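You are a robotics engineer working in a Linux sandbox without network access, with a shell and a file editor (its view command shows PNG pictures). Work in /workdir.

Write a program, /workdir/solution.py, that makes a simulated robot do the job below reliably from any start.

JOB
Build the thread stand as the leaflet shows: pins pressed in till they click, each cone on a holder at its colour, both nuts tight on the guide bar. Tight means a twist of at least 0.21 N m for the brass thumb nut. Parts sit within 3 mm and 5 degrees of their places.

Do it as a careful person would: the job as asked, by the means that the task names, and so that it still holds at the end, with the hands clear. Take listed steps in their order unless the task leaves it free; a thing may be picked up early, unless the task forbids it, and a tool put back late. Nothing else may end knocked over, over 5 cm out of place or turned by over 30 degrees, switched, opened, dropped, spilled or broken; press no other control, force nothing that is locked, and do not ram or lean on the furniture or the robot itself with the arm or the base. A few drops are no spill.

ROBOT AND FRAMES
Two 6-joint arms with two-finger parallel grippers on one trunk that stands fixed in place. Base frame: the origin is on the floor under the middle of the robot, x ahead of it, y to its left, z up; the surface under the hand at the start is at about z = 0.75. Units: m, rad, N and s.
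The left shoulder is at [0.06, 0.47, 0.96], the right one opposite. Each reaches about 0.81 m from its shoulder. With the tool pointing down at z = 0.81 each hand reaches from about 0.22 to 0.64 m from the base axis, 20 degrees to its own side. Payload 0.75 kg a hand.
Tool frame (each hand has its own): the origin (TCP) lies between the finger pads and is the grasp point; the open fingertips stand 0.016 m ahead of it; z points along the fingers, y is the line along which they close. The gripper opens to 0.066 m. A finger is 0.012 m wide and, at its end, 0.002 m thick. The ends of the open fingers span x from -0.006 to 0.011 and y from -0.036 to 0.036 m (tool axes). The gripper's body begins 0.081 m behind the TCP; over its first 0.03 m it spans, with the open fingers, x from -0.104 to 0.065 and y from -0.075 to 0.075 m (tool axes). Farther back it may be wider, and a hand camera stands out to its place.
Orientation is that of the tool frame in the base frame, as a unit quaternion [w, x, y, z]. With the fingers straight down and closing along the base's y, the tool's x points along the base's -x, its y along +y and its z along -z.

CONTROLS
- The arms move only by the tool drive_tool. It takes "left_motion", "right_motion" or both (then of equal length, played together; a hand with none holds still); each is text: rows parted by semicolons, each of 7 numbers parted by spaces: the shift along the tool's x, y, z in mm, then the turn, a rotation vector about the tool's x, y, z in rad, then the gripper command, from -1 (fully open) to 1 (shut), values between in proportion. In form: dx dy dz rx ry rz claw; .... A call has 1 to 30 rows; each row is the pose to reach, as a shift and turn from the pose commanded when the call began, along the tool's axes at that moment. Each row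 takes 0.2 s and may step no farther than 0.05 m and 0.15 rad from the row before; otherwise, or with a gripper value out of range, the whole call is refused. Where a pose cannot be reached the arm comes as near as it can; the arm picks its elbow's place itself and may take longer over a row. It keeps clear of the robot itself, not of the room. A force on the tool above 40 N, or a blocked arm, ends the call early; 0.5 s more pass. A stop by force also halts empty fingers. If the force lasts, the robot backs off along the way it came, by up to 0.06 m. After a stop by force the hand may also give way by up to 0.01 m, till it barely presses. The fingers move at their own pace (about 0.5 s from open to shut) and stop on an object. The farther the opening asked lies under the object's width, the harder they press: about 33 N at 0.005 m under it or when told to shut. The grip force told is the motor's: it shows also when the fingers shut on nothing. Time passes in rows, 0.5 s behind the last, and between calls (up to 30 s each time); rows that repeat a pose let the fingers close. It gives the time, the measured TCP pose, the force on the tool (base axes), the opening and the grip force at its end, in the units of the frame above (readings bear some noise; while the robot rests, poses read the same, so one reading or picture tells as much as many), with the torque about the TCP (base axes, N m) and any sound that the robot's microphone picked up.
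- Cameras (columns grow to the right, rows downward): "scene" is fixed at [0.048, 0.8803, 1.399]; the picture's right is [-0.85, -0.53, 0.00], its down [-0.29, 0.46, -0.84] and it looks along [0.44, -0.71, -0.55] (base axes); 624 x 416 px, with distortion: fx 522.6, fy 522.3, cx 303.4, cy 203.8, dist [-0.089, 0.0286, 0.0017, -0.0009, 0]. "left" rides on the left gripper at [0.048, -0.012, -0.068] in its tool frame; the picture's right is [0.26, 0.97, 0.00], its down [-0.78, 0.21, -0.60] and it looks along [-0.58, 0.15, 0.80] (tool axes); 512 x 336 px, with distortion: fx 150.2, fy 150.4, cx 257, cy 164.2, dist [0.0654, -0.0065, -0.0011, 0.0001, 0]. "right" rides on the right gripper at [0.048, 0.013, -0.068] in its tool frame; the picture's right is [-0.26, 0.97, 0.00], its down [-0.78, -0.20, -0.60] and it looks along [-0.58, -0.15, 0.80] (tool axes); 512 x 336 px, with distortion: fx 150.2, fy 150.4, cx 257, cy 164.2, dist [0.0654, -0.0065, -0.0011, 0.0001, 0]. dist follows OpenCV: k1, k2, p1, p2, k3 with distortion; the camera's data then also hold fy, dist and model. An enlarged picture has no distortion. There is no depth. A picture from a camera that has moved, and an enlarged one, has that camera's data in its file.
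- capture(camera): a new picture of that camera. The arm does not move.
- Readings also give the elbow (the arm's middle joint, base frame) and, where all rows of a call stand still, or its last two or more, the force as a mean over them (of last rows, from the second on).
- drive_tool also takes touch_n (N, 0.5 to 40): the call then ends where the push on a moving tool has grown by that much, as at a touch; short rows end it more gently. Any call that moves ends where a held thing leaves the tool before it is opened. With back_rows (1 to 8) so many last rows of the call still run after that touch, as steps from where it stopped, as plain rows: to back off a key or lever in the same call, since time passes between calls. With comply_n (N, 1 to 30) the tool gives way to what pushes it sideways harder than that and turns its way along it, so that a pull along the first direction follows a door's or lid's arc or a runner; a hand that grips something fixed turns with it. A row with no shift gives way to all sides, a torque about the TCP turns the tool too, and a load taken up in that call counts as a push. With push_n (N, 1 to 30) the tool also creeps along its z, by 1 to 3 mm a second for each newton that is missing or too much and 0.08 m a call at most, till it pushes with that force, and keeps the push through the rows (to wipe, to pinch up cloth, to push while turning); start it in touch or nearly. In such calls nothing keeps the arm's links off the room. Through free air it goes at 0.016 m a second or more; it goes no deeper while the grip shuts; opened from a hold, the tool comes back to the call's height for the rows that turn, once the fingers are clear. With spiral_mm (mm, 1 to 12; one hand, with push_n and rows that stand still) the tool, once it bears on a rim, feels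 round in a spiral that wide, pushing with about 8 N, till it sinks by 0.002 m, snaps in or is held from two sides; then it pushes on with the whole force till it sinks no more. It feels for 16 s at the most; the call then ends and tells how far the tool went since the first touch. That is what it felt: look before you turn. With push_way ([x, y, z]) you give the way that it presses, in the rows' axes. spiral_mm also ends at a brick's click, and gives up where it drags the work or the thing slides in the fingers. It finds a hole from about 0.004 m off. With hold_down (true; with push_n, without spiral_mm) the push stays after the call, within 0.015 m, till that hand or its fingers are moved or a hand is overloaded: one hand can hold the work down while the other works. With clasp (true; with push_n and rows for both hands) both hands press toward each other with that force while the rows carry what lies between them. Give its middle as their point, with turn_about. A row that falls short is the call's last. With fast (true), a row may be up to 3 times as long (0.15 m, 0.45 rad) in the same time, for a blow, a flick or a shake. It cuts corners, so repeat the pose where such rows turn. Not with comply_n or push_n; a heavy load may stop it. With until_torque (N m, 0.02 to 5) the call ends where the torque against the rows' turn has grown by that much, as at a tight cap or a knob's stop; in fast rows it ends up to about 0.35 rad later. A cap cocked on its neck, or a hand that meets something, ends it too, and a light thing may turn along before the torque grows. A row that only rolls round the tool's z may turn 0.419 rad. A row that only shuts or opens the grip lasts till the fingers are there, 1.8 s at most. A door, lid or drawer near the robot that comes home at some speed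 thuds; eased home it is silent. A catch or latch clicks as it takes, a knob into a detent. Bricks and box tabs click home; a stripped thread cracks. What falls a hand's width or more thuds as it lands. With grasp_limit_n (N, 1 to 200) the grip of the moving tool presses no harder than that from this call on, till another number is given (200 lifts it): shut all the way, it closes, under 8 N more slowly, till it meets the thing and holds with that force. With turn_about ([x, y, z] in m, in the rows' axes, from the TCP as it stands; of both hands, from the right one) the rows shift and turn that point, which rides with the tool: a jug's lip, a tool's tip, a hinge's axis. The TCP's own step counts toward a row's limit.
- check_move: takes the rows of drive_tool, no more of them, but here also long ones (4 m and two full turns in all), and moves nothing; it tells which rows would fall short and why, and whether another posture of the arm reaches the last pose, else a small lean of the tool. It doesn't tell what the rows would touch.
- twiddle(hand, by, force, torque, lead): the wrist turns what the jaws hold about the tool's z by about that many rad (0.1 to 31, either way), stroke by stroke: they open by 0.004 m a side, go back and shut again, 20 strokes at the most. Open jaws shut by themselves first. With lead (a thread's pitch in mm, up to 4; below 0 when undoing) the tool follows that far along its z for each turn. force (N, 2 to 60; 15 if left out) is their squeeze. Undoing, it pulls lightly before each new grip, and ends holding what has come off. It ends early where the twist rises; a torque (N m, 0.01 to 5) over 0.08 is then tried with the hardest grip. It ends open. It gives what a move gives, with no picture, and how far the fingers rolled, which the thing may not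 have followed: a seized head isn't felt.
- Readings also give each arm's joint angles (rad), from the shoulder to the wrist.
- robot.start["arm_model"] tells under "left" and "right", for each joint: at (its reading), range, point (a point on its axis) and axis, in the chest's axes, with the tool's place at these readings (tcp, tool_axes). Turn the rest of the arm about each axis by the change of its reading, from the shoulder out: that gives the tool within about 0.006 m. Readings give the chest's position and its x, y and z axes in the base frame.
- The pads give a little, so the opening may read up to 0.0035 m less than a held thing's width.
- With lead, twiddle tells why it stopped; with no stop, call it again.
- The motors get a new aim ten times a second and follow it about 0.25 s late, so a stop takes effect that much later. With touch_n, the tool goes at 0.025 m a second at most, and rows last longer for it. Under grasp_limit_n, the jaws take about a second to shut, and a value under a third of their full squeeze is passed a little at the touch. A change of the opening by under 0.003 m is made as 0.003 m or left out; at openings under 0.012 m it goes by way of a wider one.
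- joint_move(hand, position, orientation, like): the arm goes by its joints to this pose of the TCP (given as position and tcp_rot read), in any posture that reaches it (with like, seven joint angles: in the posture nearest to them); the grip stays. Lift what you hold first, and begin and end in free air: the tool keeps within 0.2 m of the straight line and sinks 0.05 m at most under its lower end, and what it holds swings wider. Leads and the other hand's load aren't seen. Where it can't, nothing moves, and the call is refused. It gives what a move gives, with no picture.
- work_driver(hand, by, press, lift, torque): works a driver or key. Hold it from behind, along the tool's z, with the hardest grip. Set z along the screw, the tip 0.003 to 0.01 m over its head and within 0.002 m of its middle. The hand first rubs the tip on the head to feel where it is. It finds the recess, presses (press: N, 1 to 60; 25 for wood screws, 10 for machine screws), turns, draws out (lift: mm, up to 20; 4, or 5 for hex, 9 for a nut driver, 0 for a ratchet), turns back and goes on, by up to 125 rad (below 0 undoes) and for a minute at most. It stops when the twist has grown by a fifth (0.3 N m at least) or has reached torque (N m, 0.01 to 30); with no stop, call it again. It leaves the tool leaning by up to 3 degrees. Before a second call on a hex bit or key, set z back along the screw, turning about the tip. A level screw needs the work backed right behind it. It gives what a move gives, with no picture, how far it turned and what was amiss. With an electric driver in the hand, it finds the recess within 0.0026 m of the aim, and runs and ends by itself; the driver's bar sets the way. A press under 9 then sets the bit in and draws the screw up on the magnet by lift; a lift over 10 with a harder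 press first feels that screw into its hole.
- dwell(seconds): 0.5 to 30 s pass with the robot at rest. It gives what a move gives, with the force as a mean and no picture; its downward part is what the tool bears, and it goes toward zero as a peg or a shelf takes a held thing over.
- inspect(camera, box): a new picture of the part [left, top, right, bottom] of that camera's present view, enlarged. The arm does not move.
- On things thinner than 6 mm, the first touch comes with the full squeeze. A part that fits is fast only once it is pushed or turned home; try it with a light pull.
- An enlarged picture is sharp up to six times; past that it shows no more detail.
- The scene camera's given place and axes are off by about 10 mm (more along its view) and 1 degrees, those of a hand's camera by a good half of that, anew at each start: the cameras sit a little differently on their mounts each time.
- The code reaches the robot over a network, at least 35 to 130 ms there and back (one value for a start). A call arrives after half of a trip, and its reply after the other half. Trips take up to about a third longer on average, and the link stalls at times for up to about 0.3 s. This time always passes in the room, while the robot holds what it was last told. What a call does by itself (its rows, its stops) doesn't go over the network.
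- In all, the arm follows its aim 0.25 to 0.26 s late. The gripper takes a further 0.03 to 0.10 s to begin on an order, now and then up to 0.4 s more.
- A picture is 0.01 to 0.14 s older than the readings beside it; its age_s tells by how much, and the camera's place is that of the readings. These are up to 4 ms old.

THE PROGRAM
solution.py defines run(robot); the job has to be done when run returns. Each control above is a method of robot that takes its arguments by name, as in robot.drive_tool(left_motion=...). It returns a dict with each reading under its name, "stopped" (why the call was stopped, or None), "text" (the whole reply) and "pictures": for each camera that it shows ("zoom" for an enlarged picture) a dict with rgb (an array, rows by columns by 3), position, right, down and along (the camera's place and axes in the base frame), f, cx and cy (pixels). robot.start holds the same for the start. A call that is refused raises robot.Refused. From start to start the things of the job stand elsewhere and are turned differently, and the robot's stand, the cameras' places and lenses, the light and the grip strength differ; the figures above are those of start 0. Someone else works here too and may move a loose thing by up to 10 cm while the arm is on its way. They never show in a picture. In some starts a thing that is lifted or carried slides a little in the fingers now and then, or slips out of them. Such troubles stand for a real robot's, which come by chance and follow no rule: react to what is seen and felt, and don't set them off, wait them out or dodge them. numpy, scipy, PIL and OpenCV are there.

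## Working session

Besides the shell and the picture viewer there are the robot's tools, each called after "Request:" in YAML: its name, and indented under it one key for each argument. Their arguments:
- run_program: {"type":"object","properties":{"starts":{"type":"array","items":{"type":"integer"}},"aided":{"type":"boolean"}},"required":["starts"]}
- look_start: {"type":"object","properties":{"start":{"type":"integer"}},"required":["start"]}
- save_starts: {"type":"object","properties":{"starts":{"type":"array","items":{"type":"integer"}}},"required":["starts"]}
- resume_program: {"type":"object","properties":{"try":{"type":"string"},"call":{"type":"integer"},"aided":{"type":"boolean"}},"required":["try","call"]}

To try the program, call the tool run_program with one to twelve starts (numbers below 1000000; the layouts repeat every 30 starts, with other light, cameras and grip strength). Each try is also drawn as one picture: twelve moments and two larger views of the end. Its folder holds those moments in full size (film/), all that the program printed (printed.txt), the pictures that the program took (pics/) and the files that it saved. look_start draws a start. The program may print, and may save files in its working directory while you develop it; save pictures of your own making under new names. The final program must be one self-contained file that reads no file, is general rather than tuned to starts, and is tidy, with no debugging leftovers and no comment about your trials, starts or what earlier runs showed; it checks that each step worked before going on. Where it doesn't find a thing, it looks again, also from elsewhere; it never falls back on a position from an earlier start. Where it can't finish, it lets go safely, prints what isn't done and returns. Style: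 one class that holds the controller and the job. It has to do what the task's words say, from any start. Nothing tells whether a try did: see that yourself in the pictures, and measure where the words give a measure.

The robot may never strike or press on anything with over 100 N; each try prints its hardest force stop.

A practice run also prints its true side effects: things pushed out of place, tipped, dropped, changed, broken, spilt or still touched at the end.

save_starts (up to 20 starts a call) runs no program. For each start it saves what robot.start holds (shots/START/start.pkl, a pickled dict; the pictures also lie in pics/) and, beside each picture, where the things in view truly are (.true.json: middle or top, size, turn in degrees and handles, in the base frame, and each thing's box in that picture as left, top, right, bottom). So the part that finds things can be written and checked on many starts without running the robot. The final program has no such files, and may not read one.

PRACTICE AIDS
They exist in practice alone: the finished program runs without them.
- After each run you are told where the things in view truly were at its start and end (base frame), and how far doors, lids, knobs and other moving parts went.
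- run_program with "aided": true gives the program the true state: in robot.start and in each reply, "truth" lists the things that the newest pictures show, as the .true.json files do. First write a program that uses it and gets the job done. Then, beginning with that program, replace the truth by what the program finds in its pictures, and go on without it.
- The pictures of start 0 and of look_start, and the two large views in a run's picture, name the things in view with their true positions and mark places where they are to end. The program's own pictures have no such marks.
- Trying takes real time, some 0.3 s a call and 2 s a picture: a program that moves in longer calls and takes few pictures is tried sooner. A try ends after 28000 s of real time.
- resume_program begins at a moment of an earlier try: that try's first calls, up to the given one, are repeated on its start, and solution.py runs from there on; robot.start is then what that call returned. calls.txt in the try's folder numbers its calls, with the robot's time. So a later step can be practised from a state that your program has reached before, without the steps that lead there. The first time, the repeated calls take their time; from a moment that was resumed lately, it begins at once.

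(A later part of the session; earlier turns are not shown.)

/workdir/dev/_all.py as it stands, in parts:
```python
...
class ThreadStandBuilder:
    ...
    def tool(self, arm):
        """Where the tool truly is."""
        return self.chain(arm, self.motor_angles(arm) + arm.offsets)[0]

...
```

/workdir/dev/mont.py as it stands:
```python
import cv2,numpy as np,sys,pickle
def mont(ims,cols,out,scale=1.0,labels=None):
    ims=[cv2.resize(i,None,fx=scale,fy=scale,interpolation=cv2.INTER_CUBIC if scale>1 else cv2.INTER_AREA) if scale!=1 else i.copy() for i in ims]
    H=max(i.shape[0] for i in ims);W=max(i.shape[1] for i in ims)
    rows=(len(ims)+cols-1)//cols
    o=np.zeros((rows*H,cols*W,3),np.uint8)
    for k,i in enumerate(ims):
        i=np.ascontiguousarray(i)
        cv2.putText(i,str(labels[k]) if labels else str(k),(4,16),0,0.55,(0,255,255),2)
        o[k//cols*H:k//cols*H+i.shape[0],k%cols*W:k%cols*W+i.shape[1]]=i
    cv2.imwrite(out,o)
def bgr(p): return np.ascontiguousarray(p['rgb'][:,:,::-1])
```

```bash
cd /workdir && cat src/d_handle.py dev/t_common.py dev/t_run.py dev/e10.py mk.sh
```

```text
    # ---------------------------------------------------------------- looking at parts

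    def lens(self, arm):
        """A hand's camera as it stands now, without taking a picture."""
        picture, angles = self.robot.start["pictures"][arm.hand], self.motor_angles(arm)
        return SimpleNamespace(rgb=picture["rgb"], f=picture["f"], fy=picture["fy"], cx=picture["cx"],
                               cy=picture["cy"], dist=np.array(picture["dist"], float), gap=self.gap(arm),
                               pose=self.camera(arm, angles), tool=self.tool(arm))

    def zoom(self, arm, points, margin=0.006):
        """A picture enlarged as far as it can be to show the points."""
        lens = self.lens(arm)
        size = np.array(lens.rgb.shape[1::-1], float)
        border = lens.f * margin / np.linalg.norm(points - lens.pose[:3, 3], axis=1)[:, None]
        pixels = project(lens, points)
        low, high = np.clip((pixels - border).min(0), 0, size), np.clip((pixels + border).max(0), 0, size)
        half = size / 2 * max(((high - low) / size).max(), 1 / 6)
        if half[0] > 0.45 * size[0]:
            return self.view(arm)
        middle = np.clip((low + high) / 2, half, size - half)
        return self.view(arm, np.r_[middle - half, middle + half])

    def examine(self, arm, part, guess, frame, spread, span=(0, 1)):
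        """Fits a part in a close picture of the span of its height."""
        shape, balls = SHAPES[part.kind], self.balls([part])
        edge, _ = usable_edges(self.lens(arm), shape, guess, balls)
        level = apply(inverse(guess), edge[:, :3])[:, 2] / shape.height
        points = edge[(level > span[0] - 0.01) & (level < span[1] + 0.01), :3]
        if len(points) < 8:
            return SimpleNamespace(pose=guess, share=0.0, count=0.0, strain=0.0, doubt=np.array(spread))
        view = self.zoom(arm, points, 0.004 + 2 * max(spread[:3]))
        return fit_shape([view], shape, guess, frame, spread, balls)

    def look_in_hand(self, arm, loose=1.0):
        """Measures how the held part lies between the fingers."""
        part, tool = arm.held, self.tool(arm)
        spread = np.array([0.0015, 0.0007, 0.0015, 0.02, 0.03, 0.02]) * [loose, 1, loose, 1, loose, 1]
        if part.kind in ('holder', 'cone', 'nut'):
            spread[3:] *= 2
        fit = self.examine(arm, part, tool @ arm.in_hand, tool, spread, (0, 0.6) if part.kind == "mast" else (0, 1))
        if fit.share > 0.45:
            arm.in_hand = inverse(tool) @ fit.pose
        return fit

    # ---------------------------------------------------------------- taking and putting

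    def settle(self, arm, target, within=0.0006, tries=3):
        """Moves to a pose, and again until it is there."""
        for _ in range(tries):
            self.move(arm, target, step=0.015)
            if np.linalg.norm(self.tool(arm)[:2, 3] - target[:2, 3]) < within:
                break

    def take(self, arm, part, grasp):
        kind = KINDS[part.kind]
        top = moved_balls(part.pose, BALLS[part.kind])
        target = part.pose @ grasp
        over = max((top[:, 2] + top[:, 3]).max() + 0.04 - target[2, 3], 0.05)
        arm.claw = 1 - 2 * kind.opening / OPEN
        self.travel(arm, self.raised(arm, target, target[2, 3] + over))
        frame = pose(place=part.pose[:3, 3])
        fit = self.examine(arm, part, part.pose, frame, (0.004, 0.004, 0.001, 0.02, 0.02, 0.02))
        if fit.share < 0.3:
            raise Setback("not there")
        part.pose = fit.pose
        target = part.pose @ grasp
        self.move(arm, shifted(target, UP * over * 0.6), target, step=0.02)
        self.settle(arm, target, 0.001, 2)
        before = self.tool(arm)
        self.grip(arm, 0)
        if abs(self.gap(arm) - kind.width + 0.0015) > 0.008:
            raise Setback("missed")
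        arm.held, arm.in_hand = part, inverse(before) @ part.pose
        arm.in_hand[1, 3] -= apply(arm.in_hand, (0, 0, grasp[2, 3]))[1]
        self.move(arm, shifted(self.tool(arm), UP * kind.rise), step=0.012)
        self.look_in_hand(arm)

    def holding(self, arm, place):
        """The tool's pose that puts the held part at a place."""
        return place @ inverse(arm.in_hand)

    def enter(self, arm, goal, depth):
        """Starts the held part into its place."""
        entry = shifted(goal, UP * depth)
        self.travel(arm, self.holding(arm, shifted(entry, UP * 0.014)))
        for attempt in range(6):
            self.look_in_hand(arm)
            target = self.holding(arm, entry)
            self.settle(arm, shifted(target, UP * 0.003))
            self.move(arm, shifted(target, -UP * 0.006), step=0.003)
            if target[2, 3] - self.tool(arm)[2, 3] > 0.003:
                return
            self.look_in_hand(arm)
            self.move(arm, shifted(target, UP * 0.01), step=0.01)
        raise Setback("no entry")

    def places(self, kind):
        spots = {"pin": HOLES - UP * 0.010, "holder": HOLES, "cone": HOLES + UP * 0.004, "mast": SOCKETS - UP * 0.04,
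                 "bar": [SOCKETS.mean(0) + UP * 0.146], "nut": SOCKETS + UP * 0.154}[kind]
        return [self.base @ pose(place=spot) for spot in spots]
    # ---- dev only
    def truth(self,name,src=None):
        out=[]
        for r in (self.robot.start,self.robot.capture(camera='scene'),self.robot.capture(camera='left'),self.robot.capture(camera='right'))[1:]:
            for t in r['truth']:
                if name in t['name'] and not any(t['centre']==u['centre'] for u in out): out.append(t)
        return out
    def fit_base(self,view,cam,reaches=(20,12,6,3,2)):
        E=base_edges(); feat=view.rgb.min(2)
        dark=cv2.dilate(cv2.morphologyEx((view.rgb.max(2)<55).astype(np.uint8),cv2.MORPH_OPEN,np.ones((25,25),np.uint8)),np.ones((9,9),np.uint8))
        for r in reaches:
            px,n=edge_pixels(view,E,cam); q,st=find_steps(feat,px,n,r)
            ok=(st>8)&in_picture(view,px)&(sample(dark,q)==0)
            if ok.sum()<20: return cam,(E[ok,:3],q[ok],n[ok])
            x=least_squares(lambda x:((project(view,E[ok,:3],cam@from_twist(x))-q[ok])*n[ok]).sum(1),np.zeros(6),loss='cauchy',f_scale=r/5,x_scale=0.001).x
            cam=cam@from_twist(x)
        ok&=abs(((project(view,E[:,:3],cam)-q)*n).sum(1))<1
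        return cam,(E[ok,:3],q[ok],n[ok])
    def calib(self,arm,poses):
        for k,P in enumerate(poses):
            self.move(arm,P); v=self.view(arm)
            c0=inverse(self.base)@v.pose
            tries=[c0@from_twist([0,0,0,a,b,c]) for a in (-.05,0,.05) for b in (-.05,0,.05) for c in (-.07,0,.07)] if k==0 else [c0]
            cam,pts=max((self.fit_base(v,c) for c in tries),key=lambda r:len(r[1][0]))
            if len(pts[0])>100: arm.sightings.append((v,pts))
            b0=self.base
            def res(x):
                B=b0@flat_pose(*x[12:15],0)
                o=[((project(v,apply(B,P),self.camera(arm,v.angles,x[:6],x[6:12]))-q)*n).sum(1)*0.3 for v,(P,q,n) in arm.sightings]
                return np.concatenate(o+[x[:6]/[.02,.02,.02,.05,.05,.05],x[6:9]/0.005,x[9:12]/0.008,x[12:15]/[0.0005,0.0005,0.005]])
            r=least_squares(res,np.r_[arm.offsets,arm.mount,0,0,0],x_scale=0.001); x=r.x
            arm.offsets,arm.mount=x[:6],x[6:12]; self.base=b0@flat_pose(*x[12:15],0)
            print('calib',len(pts[0]),'rms',round(r.fun[:-15].std()/0.3,2),np.round(np.degrees(x[:6]),2),np.round(x[6:9]*1000,1),np.round(np.degrees(x[9:12]),2),np.round(self.base[:2,3],4),round(np.degrees(heading(self.base)),2))
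    def look_pose(self,arm,target,yaw,pitch,back=0.1,z=0.95):
        R=hand_rotation(np.radians(yaw),np.radians(pitch)); d=np.array([np.cos(np.radians(yaw)),np.sin(np.radians(yaw)),0])
        p=np.array(target)-d*back; p[2]=z; return pose(R,p)
    def state(self,arm,msg='',ref=None):
        t=self.tool(arm); L=self.reading; h=arm.hand
        if ref is None: s=f'{np.round(t[:3,3]*1000,1)}'
        else: s=f'err {np.round((t[:3,3]-ref[:3,3])*1000,1)} {np.round(np.degrees(rotvec(t[:3,:3]@ref[:3,:3].T)),2)}'
        extra=[l for l in L['text'].split('\n') if not l.startswith(('left_','right_','chest','time')) and 'joints allow' not in l]
        print(msg,s,'F',self.force(arm),'M',L[h+'_moment'],'gap',L[h+'_finger_gap'],L[h+'_gripper_force'],'t',L['time'],extra,L['stopped'] or '')
    def dump(self):
        import pickle
        pickle.dump({h:dict(offsets=a.offsets,mount=a.mount,aim=a.aim,claw=a.claw,sense=a.sense) for h,a in self.arms.items()}|{'base':self.base,'views':getattr(self,'kept',[])},open('state.pkl','wb'))
    def keep(self,v,tag=''):
        v.tag=tag; self.__dict__.setdefault('kept',[]).append(v); return v
    def zoom_at(self,arm,P,half=43):
        start=self.robot.start['pictures'][arm.hand]
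        v=SimpleNamespace(f=start['f'],fy=start['fy'],cx=start['cx'],cy=start['cy'],dist=start['dist'],pose=self.camera(arm,self.motor_angles(arm)))
        u=project(v,np.array(P)); u=np.clip(u,[half,half*.65],[512-half,336-half*.65])
        return self.view(arm,[u[0]-half,u[1]-half*.65,u[0]+half,u[1]+half*.65])
    def scene(self,P,half=52,tag='scene'):
        st=self.robot.start['pictures']['scene']
        v=SimpleNamespace(f=st['f'],fy=st['fy'],cx=st['cx'],cy=st['cy'],dist=st['dist'],pose=self.read_camera(st))
        u=project(v,np.array(P)); u=np.clip(u,[half,half*.66],[624-half,416-half*.66])
        p=self.robot.inspect(camera='scene',box=[int(x) for x in (u[0]-half,u[1]-half*.66,u[0]+half,u[1]+half*.66)])['pictures']['zoom']
        return self.keep(SimpleNamespace(rgb=p['rgb'].astype(np.float32),f=p['f'],fy=p['f'],cx=p['cx'],cy=p['cy'],dist=np.zeros(5),pose=self.read_camera(p)),tag)
    def push(self,arm,n=10,rows=5,way=-UP,**kw):
        w=self.tool(arm)[:3,:3].T@way
        r=self.call('drive_tool',**self.rows(arm,[np.zeros(6)]*rows),push_n=n,push_way=[float(x) for x in w],**kw); arm.aim=None
        return r
    def load(self,path):
        import pickle
        d=pickle.load(open(path,'rb')); self.base=d['base']
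        for h in HANDS: self.arms[h].__dict__.update(d[h])
    def parts_from_truth(self):
        import json
        names={'pin':'pin','holder':'holder','thread cone':'cone','mast':'mast','guide bar':'bar','nut':'nut'}
        T=self.truth('')
        for t in T:
            kind=[v for k,v in names.items() if k in t['name']]
            if not kind: continue
            k=kind[0]; P=flat_pose(*t['centre'][:2],np.radians(t['yaw']) if k in('mast','bar') else 0,t['centre'][2]-SHAPES[k].height/2)
            self.parts.append(SimpleNamespace(kind=k,pose=P,colour=t['name'].split()[0]))
    def side_view(self,arm,P,yaw,tag,half=43,pitch=80,dist=0.08):
        Rm=hand_rotation(np.radians(yaw),np.radians(pitch)); self.travel(arm,pose(Rm,np.array(P)-Rm@np.array([0.035,0,dist])))
        self.call('dwell',seconds=0.5); return self.keep(self.zoom_at(arm,P,half),tag)
    def setup18(self):
        self.load('/workdir/runs/010_start18/state.pkl')
        for a in self.arms.values(): a.aim=None; a.claw=-1; a.sense=np.zeros(6)
        self.parts_from_truth()
        B=[p for p in self.parts if p.kind=='bar'][0].pose
        self.parts=[p for p in self.parts if p.kind!='nut']+[SimpleNamespace(kind='nut',pose=pose(place=apply(B,(x,0.053,-0.01))),colour='') for x in (-0.045,0.015)]
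        B=shifted(B,-UP*0.018)
        self.fixtures=[slab(B,(-155,-23),(153,137,8)),slab(B,(-150,92),(22,121,20)),slab(B,(45,91),(150,121,43)),slab(flat_pose(0.24,0.175,0),(-40,-45),(280,135,8))]
    def of(self,kind): return [p for p in self.parts if p.kind==kind]

def _fmt(f):
    return f'{np.round(f.pose[:3,3]*1000,1)} ax {np.round(np.degrees(f.pose[:2,2]),1)} yaw {np.degrees(heading(f.pose)):.1f} sh {f.share:.2f} n {f.count:.0f} st {f.strain:.1f} d {np.round(f.doubt[:3]*1000,1)} {np.round(np.degrees(f.doubt[3:]),1)}'
_fit=fit_shape; S=None; VERBOSE=set(globals().get('VERBOSE',('move','grip','fit','travel')))
def fit_shape(views,shape,guess,frame,spread,balls=(),**kw):
    f=_fit(views,shape,guess,frame,spread,balls,**kw); kind=[k for k in SHAPES if SHAPES[k] is shape][0]
    v=views[-1]; n=len(S.__dict__.setdefault('kept',[]))
    c=SimpleNamespace(**{k:x for k,x in v.__dict__.items() if k not in('distances','fingers','rgb','classes')},rgb=v.rgb.astype(np.uint8)); c.fit=(kind,guess,frame,spread,np.array(balls,np.float32),f)
    S.keep(c,kind)
    if 'fit' in VERBOSE: print(f'   #{n} fit {kind}',_fmt(f),'moved',np.round((f.pose[:3,3]-guess[:3,3])*1000,1))
    return f
def _wrap(name,after):
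    old=getattr(ThreadStandBuilder,name)
    def new(self,*a,**k):
        r=old(self,*a,**k)
        if name in VERBOSE: after(self,r,*a,**k)
        return r
    setattr(ThreadStandBuilder,name,new)
_wrap('move',lambda s,r,arm,*T,**k: s.state(arm,'   move',T[-1]))
_wrap('travel',lambda s,r,arm,T,*a,**k: s.state(arm,f'  travel {arm.hand} {np.round(T[:3,3],3)} {np.round(np.degrees(tool_angles(T)))}',T))
_wrap('grip',lambda s,r,arm,*T,**k: s.state(arm,'   grip'))
def run(robot):
    global S
    import time,traceback; t0=time.time(); np.set_printoptions(suppress=True,linewidth=200)
    S=s=ThreadStandBuilder(robot)
    try: main(s,s.arms['right'],s.arms['left'])
    except Exception: print(traceback.format_exc())
    s.dump(); print('wall',time.time()-t0,'cpu',time.process_time(),'sim',s.reading['time'])

def main(s,R,Lf):
    s.setup18()
    def best(parts,goal,**k):
        plans=[(s.plan_transfer(p,p.pose,goal,confirm=False,**k),p) for p in parts]; print([round(p[0].cost,1) for p in plans])
        p=min(plans,key=lambda x:x[0].cost)[1]; return s.plan_transfer(p,p.pose,goal,**k),p
    left=s.of('pin')
    for n,goal in enumerate(s.places('pin')):
        pl,part=best(left,goal); arm=pl.arm; left=[p for p in left if p is not part]
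        print('PIN',n,pl.cost,arm.hand)
        s.take(arm,part,pl.grasp)
        g=pose(rotation(UP*(heading(goal)+pl.spin)),goal[:3,3])
        s.enter(arm,g,0.010)
        T=s.holding(arm,g)
        s.move(arm,T,step=0.003)
        for F in (5,10,15,20,25):
            s.follow(arm,[T]*3,pushes=[F-2,F,F]); s.state(arm,f'push {F}',T)
            if 'click' in s.reading['text']: break
        s.look_in_hand(arm,2)
        s.move(arm,s.tool(arm)); s.grip(arm,0.032); arm.held=None; part.pose=g
        s.move(arm,shifted(s.tool(arm),UP*0.05))
        s.examine(arm,part,g,g,(.001,.001,.002,.02,.02,0))
#!/bin/bash
# usage: mk.sh dev/eN.py
cd /workdir; cat $(ls src/*.py | grep -v '/z') dev/t_common.py $1 dev/t_run.py > solution.py; python3 -m py_compile solution.py
```

```bash
cd /workdir && cat dev/pr.sh; dev/pr.sh runs/018_start18 200 | head -50; cat dev/off.py dev/show.py
```

```text
#!/bin/bash
# compact printed.txt
sed -E 's/ M \[[^]]*\]//; s/ +/ /g; s/\[ /[/g; s/ \]/]/g; s/ \[\] *$//; s/ d \[.*\] moved/ mv/' $1/printed.txt | cut -c1-${2:-170}
[np.float64(0.5), np.float64(0.6), np.float64(0.7), np.float64(2.6)]
PIN 0 0.4526229451047044 right
 travel left [0.33 0.42 1.08] [-17. -0. 0.] err [-0.4 0. -1.5] [0.24 0.44 0.08] F [5.2 -1.4 2.6] gap 0.0659 0.1 t 3.6
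 travel right [0.343 -0.305 0.882] [-60. 20. 0.] err [0.3 -1.5 0.5] [-0.11 -0.1 0.17] F [0.9 1.6 0.] gap 0.0319 0.1 t 7.6
 #0 fit pin [343.7 -305.4 760.7] ax [-0.3 -0.5] yaw -0.0 sh 0.85 n 104 st 0.9 mv [0.7 -0.4 0.7]
 move err [0.6 -2.2 -1.7] [-0.28 0.13 -0.12] F [-0.5 0.3 1.3] gap 0.0319 0.0 t 9.5
 move err [-0.9 -0.9 -1.2] [-0.41 0.04 -0.29] F [0. 1.1 -5.2] gap 0.0319 0.0 t 10.2
 move err [0.2 0.7 -0.2] [0.05 0.09 0.23] F [1.7 1.7 -3.4] gap 0.0319 0.1 t 11.0
 grip [343.7 -305.1 827.] F [-0.14 -0.08 -0.71] gap 0.0104 33.0 t 12.3
 move err [0.9 0.4 1.4] [-0.04 -0.22 0.11] F [1.3 1.6 -3.3] gap 0.0104 33.1 t 13.9
 #1 fit pin [345.3 -305.2 802.5] ax [0.1 0.] yaw 0.1 sh 0.95 n 67 st 1.0 mv [-0.1 -0.9 0.]
 travel right [0.376 0.061 0.846] [61. 20. 1.] err [-1.2 -0.2 -3.8] [0.07 0.26 0.05] F [1.2 0.4 1.8] gap 0.0104 33.7 t 21.6
 #2 fit pin [373.3 59.8 775.6] ax [0.7 0.3] yaw 120.7 sh 0.99 n 70 st 1.2 mv [-1.5 -1.6 -0.6]
 move err [0.7 -0.9 -2.3] [-0.15 0.18 -0.26] F [1.3 1.6 1.7] gap 0.0104 33.1 t 22.5
 move err [-0.1 -0.7 -0.7] [-0.3 -0.33 -0.09] F [6.5 10.4 -2.7] gap 0.0104 32.9 t 23.2
 move err [-0.1 1.8 3.1] [0.24 -0.18 0.12] F [-1.5 -3.1 -1.8] gap 0.0104 33.0 t 24.0
 move err [0.3 0.6 3.4] [0.21 -0.04 0.09] F [-3.9 -4.1 6.9] gap 0.0104 33.1 t 25.8
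 #3 fit pin [375.4 61.6 763.7] ax [1.1 0.7] yaw 120.8 sh 0.96 n 70 st 1.0 mv [-1.2 -0.8 0.3]
 move err [0.2 0.9 -1.3] [0.2 0.06 0.24] F [1.2 0.9 -3.] gap 0.0104 32.9 t 27.0
 #4 fit pin [375.3 61.9 774.9] ax [1.3 0.9] yaw 121.1 sh 0.94 n 68 st 0.2 mv [0.1 0. -0.]
 move err [0.5 -1.3 -2.1] [-0.36 0.39 0.13] F [6.4 9.9 -2.2] gap 0.0104 33.2 t 27.9
 move err [0.4 -0.7 -2.2] [-0.06 -0.09 0.] F [6.1 9.7 -2.2] gap 0.0104 33.3 t 28.6
 move err [0.4 0.6 1.9] [0.2 0.2 -0.22] F [4.5 5.8 -3.7] gap 0.0104 32.8 t 29.5
 move err [-0.7 0.8 3.6] [0.4 -0.37 -0.01] F [-1. -0.8 6.5] gap 0.0104 33.4 t 31.1
 #5 fit pin [375.5 61.6 763.8] ax [0.4 0.6] yaw 120.5 sh 0.96 n 70 st 0.9 mv [-0.6 -1.2 0.2]
 move err [-0.7 1.2 -1.6] [-0.22 -0.08 -0.09] F [0.4 1.3 -3.9] gap 0.0104 33.0 t 32.3
 #6 fit pin [374.8 61.4 774.7] ax [0.8 1.2] yaw 120.4 sh 0.97 n 69 st 0.5 mv [-0.4 0.1 0.2]
 move err [-0.3 -1.3 -1.9] [0.03 0.26 0.35] F [6.1 9.9 -2.] gap 0.0104 32.6 t 33.2
 move err [2.2 -0.3 3.6] [0.1 -0.21 -0.14] F [-3.5 -4.9 -1.5] gap 0.0104 33.6 t 34.0
 move err [0.1 -0.8 -1.4] [0.08 0.22 -0.45] F [0.3 1.2 2.6] gap 0.0104 32.8 t 34.7
 move err [-0.6 0.9 3.6] [0.1 0.05 -0.04] F [-1.4 -2.9 7.3] gap 0.0106 32.9 t 36.1
 #7 fit pin [375.5 61.6 763.5] ax [0.4 0.8] yaw 120.7 sh 0.96 n 69 st 0.7 mv [-0.1 -1. -0.1]
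 move err [-0.1 0.5 -0.8] [-0.17 -0.17 0.34] F [0.4 1. -4.6] gap 0.0106 33.4 t 37.4
 #8 fit pin [376.3 61.1 775.4] ax [0. 0.9] yaw 121.0 sh 0.97 n 70 st 0.3 mv [0.1 0.2 0.3]
 move err [-0.9 0.1 -0.2] [-0.05 0.2 -0.29] F [4.9 8.8 -2.4] gap 0.0106 33.0 t 38.2
 move err [-1. 0.1 -0.3] [0.09 0.13 -0.12] F [6.1 9. -1.5] gap 0.0106 32.8 t 39.0
 move err [0.2 -0. -0.1] [0.12 -0.26 0.08] F [1.6 2.8 -1.1] gap 0.0106 32.9 t 39.8
 move err [1.8 2.4 6.6] [0.75 -0.73 0.31] F [-2.1 -2.3 9.2] gap 0.0106 32.9 t 41.1
 #9 fit pin [378.3 63.6 767.1] ax [-0.2 0.6] yaw 120.8 sh 0.96 n 70 st 0.9 mv [-0.6 -1.2 0.5]
 move err [-0.3 -0.4 -4.4] [-0.31 0.46 -0.47] F [1.1 0.9 -3.6] gap 0.0106 33.2 t 42.0
 #10 fit pin [375.2 60.1 772.1] ax [0.6 0.8] yaw 120.0 sh 0.96 n 67 st 0.6 mv [0.2 0.5 -0.]
 move err [-1.9 -0.6 -2.3] [-0.2 0.32 0.45] F [5.1 9.4 -2.5] gap 0.0106 33.0 t 42.9
 move err [0.9 2.2 1.9] [0.32 -0.44 -0.07] F [1.5 3.9 -2.4] gap 0.0106 32.9 t 43.6
 move err [-1.3 -1.7 -1.9] [-0.5 0.04 0.09] F [5.2 8.8 -2.6] gap 0.0106 33.2 t 44.4
 move err [-0.9 0.2 3.] [0.16 -0.1 -0.02] F [-3.5 -6.2 8.8] gap 0.0106 33.1 t 45.8
 #11 fit pin [375.4 61.2 762.6] ax [0.4 0.5] yaw 120.5 sh 0.95 n 67 st 0.9 mv [-0.1 -0.7 -0.4]
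 move err [-0.3 -0. -2.2] [-0.23 0.19 0.1] F [0.6 1.7 -4.2] gap 0.0106 33.3 t 47.0
 #12 fit pin [376.6 62.9 773.7] ax [-0.4 -1.] yaw 120.6 sh 0.96 n 67 st 1.5 mv [0.9 2.3 0.2]
 move err [0.3 -0.3 -2.1] [-0.07 0.17 0.19] F [-6. -8. 1.6] gap 0.0106 33.0 t 47.9
 move err [1.4 2.2 6.8] [0.6 -0.64 -0.16] F [-0.3 -0.3 9.4] gap 0.0106 33.2 t 49.3
import sys,pickle,glob,os
sys.path.insert(0,'/workdir/dev')
src=''.join(open(f).read() for f in sorted(glob.glob('/workdir/src/*.py')) if not os.path.basename(f).startswith('z'))
exec(compile(src,'/workdir/dev/_all.py','exec')); open('/workdir/dev/_all.py','w').write(src)
from mont import mont
class Fake:
    def __init__(s,n): s.start=pickle.load(open(f'/workdir/shots/{n}/start.pkl','rb'))
def builder(n): return ThreadStandBuilder(Fake(n))
def bgr(v): return np.ascontiguousarray(v.rgb.astype(np.uint8)[:,:,::-1])
def draw(v,uv,ok=None,scale=2,im=None,col=None):
    if im is None: im=cv2.resize(bgr(v),None,fx=scale,fy=scale,interpolation=cv2.INTER_CUBIC)
    for i,q in enumerate(np.reshape(uv,(-1,2))):
        if abs(q).max()<3000: cv2.circle(im,tuple(int(x) for x in ((q+.5)*scale-.5)*16),int(16*1.2),col or ((0,255,0) if ok is None or ok[i] else (0,0,255)),-1,cv2.LINE_AA,4)
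    return im
np.set_printoptions(suppress=True,linewidth=170)
def over(v,kind,P,im=None,scale=1,col=(0,255,0),balls=()):
    if im is None: im=cv2.resize(bgr(v),None,fx=scale,fy=scale,interpolation=cv2.INTER_CUBIC)
    e,w=usable_edges(v,SHAPES[kind] if isinstance(kind,str) else kind,P,balls)
    for q in project(v,e[:,:3]): cv2.circle(im,tuple(int(x) for x in ((q+.5)*scale-.5)*16),10,col,-1,cv2.LINE_AA,4)
    return im
def rep(f):
    return f'{np.round(f.pose[:3,3]*1000,1)} ax {np.round(np.degrees(f.pose[:2,2]),1)} yaw {np.degrees(heading(f.pose)):.1f} share {f.share:.2f} n {f.count:.0f} strain {f.strain:.1f} doubt {np.round(f.doubt[:3]*1000,2)} {np.round(np.degrees(f.doubt[3:]),2)}'
import sys; sys.path.insert(0,'/workdir/dev')
from off import *
V=pickle.load(open(sys.argv[1]+'/state.pkl','rb'))['views']
idx=eval(sys.argv[2]) if len(sys.argv)>2 and sys.argv[2]!='all' else range(len(V))
ims=[]
for i in idx:
    v=V[i]; im=bgr(v)
    if hasattr(v,'fit') and len(sys.argv)<6: over(v,v.fit[0],v.fit[5].pose,im,balls=v.fit[4])
    ims.append(im)
mont(ims,int(sys.argv[3]) if len(sys.argv)>3 else 3,'/workdir/v/a.png',float(sys.argv[4]) if len(sys.argv)>4 else 1,[f'{i} {V[i].tag}' for i in idx])
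print(len(V))
```

View /workdir/start0/pics/000_scene.png

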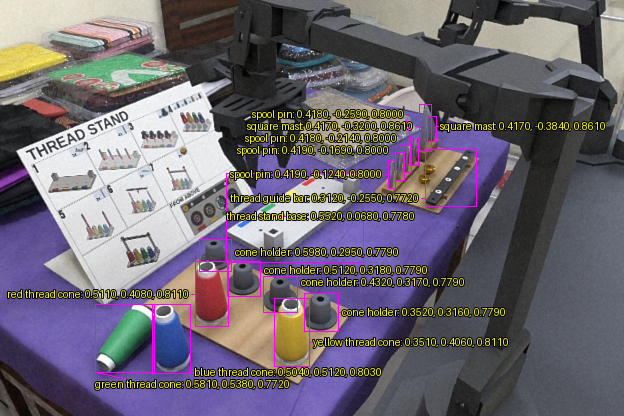

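```bash
cd /workdir && python3 - <<'E'
s=open('src/d_handle.py').read()
s=s.replace("if target[2, 3] - self.tool(arm)[2, 3] > 0.003:","if target[2, 3] - self.tool(arm)[2, 3] > 0.0015:")
open('src/d_handle.py','w').write(s)
E
./mk.sh dev/e10.py
```

```text
(no output)
```

Request:
run_program:
  starts: [18]
  aided: true

```text
start 18: the program ran to its end; ended at 158 s after 133 calls; force stops 0; side effects: ts pin3 is still touched; picture: runs/020_start18/film.png
truly, at the start (base frame, m): thread stand base middle [0.391, -0.046, 0.778], turned -89.0 degrees; cone holder middle [0.24, 0.175, 0.779], turned -90.0 degrees; red thread cone middle [0.347, 0.267, 0.811], turned -46.0 degrees; cone holder middle [0.32, 0.175, 0.779], turned -90.0 degrees; yellow thread cone middle [0.24, 0.265, 0.811], turned -90.0 degrees; cone holder middle [0.4, 0.175, 0.779], turned -90.0 degrees; green thread cone middle [0.516, 0.321, 0.807], turned 74.0 degrees; cone holder middle [0.517, 0.168, 0.779], turned -2.0 degrees; blue thread cone middle [0.244, 0.367, 0.803], turned 16.0 degrees; square mast middle [0.323, -0.5, 0.861], turned -96.0 degrees; square mast middle [0.317, -0.563, 0.861], turned -96.0 degrees; thread guide bar middle [0.224, -0.425, 0.772], turned -96.0 degrees; spool pin middle [0.343, -0.305, 0.8], turned -96.0 degrees; spool pin middle [0.339, -0.349, 0.8], turned -96.0 degrees; spool pin middle [0.334, -0.394, 0.8], turned -96.0 degrees; spool pin middle [0.329, -0.439, 0.8], turned -96.0 degrees
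truly, at the end (base frame, m): thread stand base middle [0.391, -0.046, 0.778], turned -89.0 degrees; cone holder middle [0.24, 0.175, 0.779], turned -90.0 degrees; red thread cone middle [0.347, 0.267, 0.811], turned -46.0 degrees; cone holder middle [0.32, 0.175, 0.779], turned -90.0 degrees; yellow thread cone middle [0.24, 0.265, 0.811], turned -90.0 degrees; cone holder middle [0.4, 0.175, 0.779], turned -90.0 degrees; green thread cone middle [0.516, 0.321, 0.807], turned 74.0 degrees; cone holder middle [0.517, 0.168, 0.779], turned -2.0 degrees; blue thread cone middle [0.244, 0.367, 0.803], turned 16.0 degrees; square mast middle [0.323, -0.5, 0.861], turned -96.0 degrees; square mast middle [0.317, -0.563, 0.861], turned -96.0 degrees; thread guide bar middle [0.224, -0.425, 0.772], turned -96.0 degrees; spool pin middle [0.378, 0.062, 0.8], turned 31.0 degrees; spool pin middle [0.378, -0.011, 0.796], turned -111.0 degrees; spool pin middle [0.379, -0.083, 0.796], turned 34.0 degrees; spool pin middle [0.381, -0.155, 0.813], turned 145.0 degrees
  move err [-0.6 -0.  -0.8] [-0.15  0.06  0.08] F [ 3.9  3.  -3.6] M [-0.01, -0.05, 0.03] gap 0.0106 33.1 t 147.0 [] 
   move err [0.6 1.7 6.7] [ 0.68  0.29 -0.85] F [-3.2 -2.5 13. ] M [-0.16, 0.16, 0.14] gap 0.0106 33.4 t 148.4 [] 
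   #26 fit pin [ 378.6 -153.4  766.5] ax [0.7 0.6] yaw -120.3 sh 0.91 n 63 st 1.3 d [0.5 0.1 0.5] [0.8 0.8 0.9] moved [-0.  -1.3 -0.2]
   move err [ 0.3 -0.8 -2.5] [-0.34 -0.37  0.46] F [ 0.2  0.5 -4.7] M [0.02, -0.12, -0.12] gap 0.0106 33.0 t 149.3 [] 
   #27 fit pin [ 378.9 -156.   773.9] ax [-0.1  0.9] yaw -119.0 sh 0.95 n 65 st 0.8 d [0.5 0.1 0.5] [0.8 0.8 0.8] moved [-0.2  1.1  0.5]
   move err [-1.5 -0.4 -2. ] [ 0.11 -0.14  0.53] F [ 0.4 -0.2  1.7] M [-0.05, 0.13, 0.12] gap 0.0106 32.7 t 150.2 [] 
   move err [ 0.   0.4 -0.4] [ 0.1   0.09 -0.12] F [ 0.2  0.8 -5. ] M [-0.04, -0.12, -0.12] gap 0.0106 32.6 t 150.9 [] 
   move err [2.6 1.8 6.7] [ 0.82 -0.23 -0.69] F [-2.1 -2.3 13.1] M [-0.08, 0.03, -0.04] gap 0.0106 32.8 t 152.3 [] 
   #28 fit pin [ 381.  -153.3  766.6] ax [0.2 0.6] yaw -120.2 sh 0.96 n 67 st 1.3 d [0.5 0.1 0.5] [0.8 0.7 0.8] moved [-0.2 -1.5 -0.1]
   move err [ 1.  -0.6 -2.9] [-0.32 -0.01  0.39] F [ 0.3  0.2 -4.5] M [0.0, -0.09, -0.11] gap 0.0106 33.5 t 153.2 [] 
   #29 fit pin [ 380.4 -155.2  773.6] ax [-1.   0.3] yaw -119.1 sh 0.95 n 65 st 1.8 d [0.5 0.2 0.6] [0.8 0.8 0.9] moved [1.1 1.8 0.6]
   move err [-0.1  1.5 -0.9] [ 0.18 -0.07  0.28] F [-3.7 -2.5  1. ] M [-0.03, -0.04, 0.04] gap 0.0106 33.6 t 154.0 [] 
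   move err [-1.4 -0.4 -1.8] [-0.56  0.35  0.36] F [ 6.   3.5 -3.1] M [0.07, 0.16, 0.02] gap 0.0106 33.0 t 154.8 [] 
   move err [-0.4  0.3 -1.1] [-0.12 -0.11  0.29] F [ 6.   2.6 -3.7] M [-0.01, 0.12, 0.15] gap 0.0106 33.1 t 155.6 [] 
   move err [1.4 1.3 6.8] [ 0.48  0.26 -0.72] F [-1.  -1.1 13.3] M [-0.13, 0.17, 0.14] gap 0.0106 32.7 t 156.9 [] 
   #30 fit pin [ 379.3 -154.5  767.1] ax [0.8 1. ] yaw -120.2 sh 0.95 n 66 st 1.4 d [0.5 0.1 0.5] [0.8 0.7 0.8] moved [-0.2 -1.9  0.2]
   move err [-0.1 -1.6 -2. ] [-0.33 -0.16  0.18] F [ 2.3  2.2 -4.3] M [0.07, -0.12, -0.13] gap 0.0106 32.8 t 157.8 [] 
Traceback (most recent call last):
  File "solution.py", line 1083, in run
    try: main(s,s.arms['right'],s.arms['left'])
         ~~~~^^^^^^^^^^^^^^^^^^^^^^^^^^^^^^^^^^
  File "solution.py", line 1048, in main
    s.enter(arm,g,0.010)
    ~~~~~~~^^^^^^^^^^^^^
  File "solution.py", line 943, in enter
    raise Setback("no entry")
<run_path>.Setback: no entry

wall 179.87259125709534 cpu 4.80169263 sim 157.8
```

```bash
cd /workdir && dev/pr.sh runs/020_start18 200 | grep -v 'travel left' | head -120; ls runs/020_start18
```

```text
[np.float64(0.5), np.float64(0.6), np.float64(0.7), np.float64(2.6)]
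PIN 0 0.4526229451047044 right
 travel right [0.343 -0.305 0.882] [-60. 20. 0.] err [-0.5 -1.7 0.1] [-0.25 -0.18 0.01] F [0.5 1.5 -0.2] gap 0.0319 0.1 t 7.6
 #0 fit pin [343.7 -305.5 760.7] ax [-0.3 -0.5] yaw 0.0 sh 0.88 n 108 st 0.9 mv [0.7 -0.5 0.7]
 move err [0.2 -2. -1.2] [-0.1 0.04 0.11] F [-0.3 0.9 1.7] gap 0.0319 0.0 t 9.5
 move err [-0.1 -0.3 0.1] [-0.21 -0.09 -0.32] F [-2.1 -1.4 -1.2] gap 0.0319 0.1 t 10.2
 grip [343.7 -305.9 827.1] F [-2.4 -2.14 -0.1] gap 0.0104 32.9 t 11.6
 move err [0.2 2.3 0.3] [0.02 -0.1 0.27] F [0.9 0.4 -4.2] gap 0.0104 33.2 t 13.1
 #1 fit pin [344.1 -303.4 801.3] ax [0.2 -0.1] yaw 0.3 sh 0.98 n 69 st 1.1 mv [-0.1 -0.6 -0.1]
 travel right [0.377 0.061 0.846] [60. 20. 1.] err [0.1 -0.6 -2.6] [-0.22 0.14 0.1] F [0.9 0.8 2.2] gap 0.0104 32.9 t 20.6
 #2 fit pin [375.1 59.3 776.8] ax [0.6 0.4] yaw 120.7 sh 0.99 n 71 st 1.0 mv [-1.1 -1.4 -0.6]
 move err [-0.3 -1.1 -2.8] [-0.3 0.1 0.03] F [0.9 1.6 2.] gap 0.0104 33.1 t 21.7
 move err [0.9 1.9 1.8] [0.33 -0.09 -0.02] F [1.7 3.3 -4.7] gap 0.0104 32.6 t 22.5
 move err [-0.5 -0.4 0.3] [0.08 -0.08 -0.07] F [3.2 6.4 -3.4] gap 0.0104 33.2 t 23.2
 move err [0. 0.4 3.6] [0.35 -0.05 -0.1] F [-1.5 -1.3 6.4] gap 0.0104 32.9 t 24.8
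 move err [1.1 2.1 5.9] [0.78 -0.34 -0.03] F [-1.3 -1.6 10.5] gap 0.0106 32.9 t 26.1
push 5 err [0.5 1.8 5.4] [0.34 -0.64 0.39] F [-2.6 -3.5 10.5] gap 0.0106 33.3 t 27.3
push 10 err [0.5 1. 5.1] [0.39 -0.19 0.21] F [-1.8 -2.1 12.] gap 0.0106 33.4 t 28.5
push 15 err [0.8 0.8 4.3] [0.39 -0.19 0.21] F [0.6 3. 15.2] gap 0.0106 32.4 t 29.6
push 20 err [-0.7 -1. -0.1] [-0.33 -0.03 0.07] F [1.1 2.4 17.3] gap 0.0106 33.1 t 30.9
push 25 err [-0.4 0.1 -6.3] [-0.42 -0.08 0.08] F [-4. -6.1 15.7] gap 0.0106 32.9 t 32.0
 #3 fit pin [376.8 63.3 757.8] ax [-0.6 -1.6] yaw 120.6 sh 0.86 n 52 st 2.8 mv [0.7 2.2 8.1]
 move err [0.3 1.2 -0.1] [0.24 -0.01 0.18] F [-3.8 -5.2 6.3] gap 0.0106 33.2 t 33.0
 grip [377.3 63.1 812.4] F [-4.95 -7.44 2.34] gap 0.0317 0.1 t 34.3
 move err [-0.6 -0.2 -2.5] [-0.38 0.23 -0.24] F [1. 0.8 -4.] gap 0.0317 0.0 t 35.5
 #4 fit pin [375.2 61.8 760.7] ax [1.2 1.4] yaw 120.6 sh 0.94 n 118 st 3.1 mv [-1.1 0.3 4.7]
[np.float64(0.3), np.float64(0.6), np.float64(2.7)]
PIN 1 0.28275164426298 right
 travel right [0.339 -0.349 0.882] [75. 10. 0.] err [-0.1 -1.7 -1.1] [-0.47 0.33 0.06] F [-0.7 0.9 2.3] gap 0.0317 0.0 t 39.8
 #5 fit pin [338.6 -349.9 760.6] ax [-0.5 0.] yaw 0.2 sh 0.93 n 113 st 0.8 mv [-0.4 -0.9 0.6]
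 move err [0.9 -1.3 0.1] [-0.38 0.31 -0.02] F [0.4 0.1 4.1] gap 0.0317 0.1 t 41.7
 move err [0.3 -0.2 0.1] [-0.39 0.15 -0.12] F [3.6 1.1 -2.6] gap 0.0317 0.1 t 42.5
 grip [338.2 -350.1 827.4] F [4.52 0.84 -0.7] gap 0.0106 32.4 t 43.8
 move err [1.1 -0.4 -0.3] [-0.51 -0.39 -0.12] F [0. -0.1 -4.6] gap 0.0106 33.5 t 45.4
 #6 fit pin [339.3 -350.7 800.4] ax [-0.7 0.3] yaw 0.0 sh 0.94 n 62 st 1.2 mv [-1.2 0.2 -0.6]
 travel right [0.378 -0.011 0.847] [61. 9. -0.] err [-1.9 -1.4 -0.] [0.07 0.02 0.19] F [1. 1.5 1.] gap 0.0106 32.9 t 49.5
 #7 fit pin [375. -12.1 780.1] ax [-0. 0.] yaw -14.3 sh 0.97 n 64 st 0.2 mv [-0.1 -0.3 0.1]
 move err [-0.6 0.4 0.7] [0.01 -0.01 -0.04] F [-4.1 -5.3 0.7] gap 0.0106 33.1 t 50.4
 move err [-0.5 0.9 0.2] [0.01 -0.02 -0.04] F [-4.2 -6.4 1.4] gap 0.0106 33.2 t 51.1
 move err [-1.6 -0.7 -2.1] [-0.31 0.34 -0.02] F [4.9 6.5 -0.2] gap 0.0106 32.7 t 52.0
 move err [-0.7 0.4 3.1] [0.3 0.17 0.3] F [-0.2 -0.8 6.3] gap 0.0106 32.9 t 53.4
 move err [0. 1.7 5.3] [0.6 -0.32 0.05] F [-2.3 -2.7 9.2] gap 0.0106 32.9 t 54.7
push 5 err [0.5 2.5 4.7] [0.6 -0.32 0.04] F [-3.2 -2.3 10.] gap 0.0106 33.4 t 55.9
push 10 err [0.1 2.3 4.2] [0.51 -0.38 0.04] F [-1.9 -0.3 11.] gap 0.0106 32.8 t 57.0
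push 15 err [-0.5 1.1 3.5] [0.13 -0.19 0.13] F [-1.4 1.4 12.2] gap 0.0106 32.9 t 58.2
push 20 err [-1. 0.3 -1.1] [0.08 -0.08 0.17] F [1.7 2.7 17.] gap 0.0106 32.8 t 59.3 ['heard: snap'] 
push 25 err [-1. 0.3 -1.3] [-0.11 0.07 -0.1] F [1. 1.3 16.3] gap 0.0106 33.1 t 60.5
 #8 fit pin [376.7 -10.4 756.2] ax [-0.4 -0.1] yaw -14.6 sh 0.95 n 59 st 0.7 mv [0.7 -0.1 1.5]
 move err [-0.1 0.2 0.2] [-0.21 0.14 -0.02] F [-4.6 -6. 1.9] gap 0.0106 33.3 t 61.4
 grip [377.5 -10.6 821.1] F [-5.08 -6.3 0.61] gap 0.0317 0.1 t 62.7
 move err [2.8 -0.9 1.5] [0.21 0.05 -0.2] F [0.5 1.2 -3.5] gap 0.0317 0.2 t 63.9
 #9 fit pin [376.4 -9.9 756.7] ax [-0.4 -0.1] yaw -14.5 sh 0.93 n 121 st 1.0 mv [-0.6 0.6 0.7]
[np.float64(0.5), np.float64(2.9)]
PIN 2 0.46528051612296634 right
 travel right [0.334 -0.394 0.882] [-75. 20. 0.] err [-0.6 -0.5 0.] [-0.4 -0.13 0.29] F [1.1 0.9 2.8] gap 0.0317 0.1 t 71.7
 #10 fit pin [334.7 -395.3 760.1] ax [-0.3 -0.7] yaw -0.1 sh 0.94 n 114 st 0.8 mv [0.7 -1.3 0.1]
 move err [0.3 -0.9 0.] [-0.23 -0.02 -0.31] F [0.6 0.1 1.4] gap 0.0317 0.1 t 73.6
 move err [-0.9 -0.7 -0.9] [-0.17 0.13 0.] F [1.7 -0.3 -2.9] gap 0.0317 0.0 t 74.4
 move err [0. 0.9 0.2] [0.26 -0.08 -0.03] F [0.2 0. -3.6] gap 0.0317 0.1 t 75.2
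 grip [334.5 -394.9 826.4] F [-0.7 -0.48 -0.61] gap 0.0104 33.1 t 76.5
 move err [0.6 1. 0.4] [0.12 -0.08 0.16] F [0.1 0.6 -3.3] gap 0.0104 33.0 t 78.1
 #11 fit pin [335.9 -393.9 801.4] ax [0.2 -0.5] yaw 0.1 sh 0.96 n 69 st 1.4 mv [0.2 -0.2 0.8]
 travel right [0.378 -0.084 0.845] [60. 20. 1.] err [-1.2 -0.9 -2.] [-0.25 -0.1 -0.02] F [1.5 0.9 1.1] gap 0.0104 33.2 t 86.8
 #12 fit pin [375.6 -85.3 777.2] ax [0.4 0.5] yaw 135.4 sh 0.99 n 69 st 1.2 mv [-1.1 -1.7 -0.9]
 move err [-0.7 -0.5 -2.7] [-0.07 0.29 -0.23] F [0.4 1.1 1.3] gap 0.0104 32.8 t 87.8
 move err [0.2 1.1 0.5] [0.13 -0.19 0.17] F [1.6 0.9 -4.2] gap 0.0104 32.9 t 88.5
 move err [0.5 -0.2 0.3] [-0.17 -0.06 -0.15] F [2.9 4. -3.9] gap 0.0104 32.5 t 89.3
 move err [2.1 2.7 6.6] [1.02 -0.7 0.02] F [-0.7 0.2 10.5] gap 0.0106 32.9 t 90.9
 #13 fit pin [378.7 -81.2 767.4] ax [1.2 1.6] yaw 135.4 sh 0.97 n 70 st 2.0 mv [-2. -2.5 0.9]
 move err [0.7 -0.3 -1.7] [-0.25 0.02 -0.18] F [0.7 0.8 -4.9] gap 0.0106 33.1 t 92.1
 #14 fit pin [376.7 -85.7 775.] ax [2. 3.1] yaw 135.1 sh 0.92 n 65 st 0.5 mv [0.2 -0.1 -0.2]
 move err [-0.4 -0.2 -1.6] [-0.24 0.05 0.17] F [5. 6.1 -3.5] gap 0.0106 32.9 t 93.0
 move err [0.2 -0.4 2.9] [0.19 -0.07 0.03] F [-1.7 -2.5 8.4] gap 0.0106 33.2 t 94.4
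 move err [1.8 2.1 5.3] [0.54 -0.37 -0.23] F [-2.4 -2.4 12.8] gap 0.0106 32.8 t 95.7
push 5 err [1.9 2.6 5.2] [0.75 -0.53 -0.07] F [-1.3 -1.5 13.4] gap 0.0106 32.9 t 96.9
push 10 err [1.5 2.4 4.8] [0.76 -0.44 0.37] F [1.9 2.6 12.8] gap 0.0106 32.6 t 98.0
push 15 err [-0.5 -1.2 -0.] [-0.27 0.2 0.37] F [0.6 0.4 11.4] gap 0.0106 33.3 t 99.2 ['heard: snap'] 
push 20 err [-0.2 -0.5 -1.] [-0.1 -0.23 0.12] F [0.5 0.2 18.6] gap 0.0106 33.4 t 100.4
push 25 err [-0.2 -0.5 -1.5] [-0.41 0.35 0.64] F [0.2 0.5 18.] gap 0.0106 32.7 t 101.5
 #15 fit pin [378.3 -82.1 757.] ax [-0.6 -0.4] yaw 136.2 sh 0.83 n 54 st 1.0 mv [1.2 1.4 2.5]
 move err [0.1 0.2 0.2] [0.04 0.16 0.03] F [-3.5 -2.8 4.3] gap 0.0106 32.6 t 102.4
 grip [377.6 -82.9 819.7] F [-3.19 -2.7 1.71] gap 0.0317 0.0 t 103.8
 move err [1.4 0.1 -3.2] [-0.48 -0. -0.26] F [0.4 0.6 -3.9] gap 0.0317 0.1 t 104.9
 #16 fit pin [377.5 -82.5 757.2] ax [-0.2 0.1] yaw 135.5 sh 0.90 n 113 st 0.6 mv [-0.2 -0. 1.2]
[np.float64(1.6)]
PIN 3 1.640996468690708 right
 travel right [0.329 -0.439 0.882] [-105. 38. 0.] err [-0.2 -1.1 -1.6] [-0.18 0.3 0.2] F [1.1 0.8 2.3] gap 0.0317 0.1 t 114.3
 #17 fit pin [329.9 -440.5 759.9] ax [-0.5 -0.6] yaw 0.1 sh 0.92 n 106 st 0.8 mv [0.9 -1.5 -0.1]
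 move err [-0.5 -1. -0.7] [-0.34 0.25 0.04] F [0.9 0.7 1.9] gap 0.0317 0.0 t 116.2
 move err [-0.9 -0.4 -1.5] [0.11 0.33 0.19] F [3.8 1.9 -2.3] gap 0.0317 0.0 t 117.0
 grip [328.2 -441.8 824.9] F [3.3 1.85 -0.7] gap 0.0106 32.9 t 118.3
 move err [0.6 -0.6 1.3] [-0.4 -0.05 -0.15] F [-0.1 -0.2 -4.7] gap 0.0106 33.2 t 119.9
 #18 fit pin [329.6 -441.7 801.3] ax [0.1 -0.4] yaw -0.2 sh 0.88 n 65 st 1.5 mv [-0.1 -0. -0.4]
 travel right [0.379 -0.154 0.845] [135. 38. 1.] err [-0.2 1.1 -1.8] [0.25 0.11 -0.12] F [0.9 0.4 1.6] gap 0.0106 33.1 t 132.7
 #19 fit pin [378.3 -154.9 777.9] ax [0.1 -0.] yaw -119.6 sh 0.95 n 71 st 1.6 mv [0.2 -1.8 -0.3]
 move err [-0.4 -0.2 -0.9] [0.04 0.43 -0.2] F [-1.6 -1.4 1.2] gap 0.0106 33.1 t 133.5
 move err [0.4 2.4 6.3] [0.63 0.22 -0.53] F [0.1 -0.9 10.8] gap 0.0106 33.1 t 134.9
 #20 fit pin [378.1 -153.8 766.7] ax [1.2 1.2] yaw -120.0 sh 0.94 n 70 st 1.9 mv [-0.4 -2.4 0.4]
 move err [-0.5 -0.2 -0.8] [-0.02 -0.04 0.25] F [0.1 -0.1 -3.9] gap 0.0106 33.1 t 135.8
 #21 fit pin [377.9 -156.6 776.] ax [0.5 1.7] yaw -119.3 sh 0.87 n 64 st 0.5 mv [0.3 0.5 0.4]
 move err [-1.8 -0.9 -2.1] [0.18 -0.28 0.39] F [0.8 -0.3 2.9] gap 0.0106 32.9 t 136.8
 move err [-0.3 -0.1 -1.] [0.11 0.04 0.15] F [-5. -2.7 2.4] gap 0.0106 33.0 t 137.6
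 move err [1.4 1.9 6.7] [0.51 0.15 -0.77] F [0.8 0.1 12.3] gap 0.0108 33.2 t 138.9
 #22 fit pin [378.3 -154.3 766.6] ax [1.4 2.] yaw -120.2 sh 0.94 n 70 st 2.5 mv [-1.2 -2.4 -0.1]
 move err [0.1 -0.8 -1.6] [-0.3 0.09 0.52] F [1. -0.2 -4.2] gap 0.0106 32.9 t 139.8
 #23 fit pin [377.7 -157.3 774.7] ax [0.4 2.4] yaw -119.0 sh 0.95 n 69 st 1.0 mv [0.5 0.8 0.3]
 move err [0.7 -1. -1.5] [-0.28 -0.11 0.29] F [2. 1.3 2.6] gap 0.0106 33.1 t 140.7
 move err [0.5 -0.8 -1.8] [-0.2 -0.21 -0.12] F [6.4 3.7 -3.9] gap 0.0106 32.8 t 141.4
 move err [0.8 0.9 0.8] [0.2 -0.07 -0.29] F [-0.2 -0.2 -3.5] gap 0.0106 33.3 t 142.2
 move err [1.9 2.1 6.6] [0.73 0.05 -0.79] F [1.9 -1.6 13.4] gap 0.0106 33.2 t 143.8
 #24 fit pin [380.9 -152.8 766.7] ax [-0.5 0.3] yaw -120.3 sh 0.95 n 70 st 0.7 mv [0.6 -1.2 0.2]
 move err [-0.6 -1.2 -3.4] [-0.47 0.06 0.35] F [-0.1 -0.3 -3.1] gap 0.0106 33.1 t 144.7
 #25 fit pin [379.5 -156.3 773.3] ax [-2.1 0.4] yaw -119.2 sh 0.95 n 65 st 1.8 mv [1.1 1.1 0.4]
 move err [-1.1 0.7 -0.7] [-0.27 0.22 0.25] F [-5.8 -3.2 1.5] gap 0.0106 33.4 t 145.5
 move err [-1. 0.2 -1.4] [-0.25 0.1 0.11] F [6.2 4.3 -3.4] gap 0.0106 33.4 t 146.3
 move err [-0.6 -0. -0.8] [-0.15 0.06 0.08] F [3.9 3. -3.6] gap 0.0106 33.1 t 147.0
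 move err [0.6 1.7 6.7] [0.68 0.29 -0.85] F [-3.2 -2.5 13.] gap 0.0106 33.4 t 148.4
 #26 fit pin [378.6 -153.4 766.5] ax [0.7 0.6] yaw -120.3 sh 0.91 n 63 st 1.3 mv [-0. -1.3 -0.2]
 move err [0.3 -0.8 -2.5] [-0.34 -0.37 0.46] F [0.2 0.5 -4.7] gap 0.0106 33.0 t 149.3
 #27 fit pin [378.9 -156. 773.9] ax [-0.1 0.9] yaw -119.0 sh 0.95 n 65 st 0.8 mv [-0.2 1.1 0.5]
calls.txt
film
film.png
pics
printed.txt
solution.py
state.pkl
```

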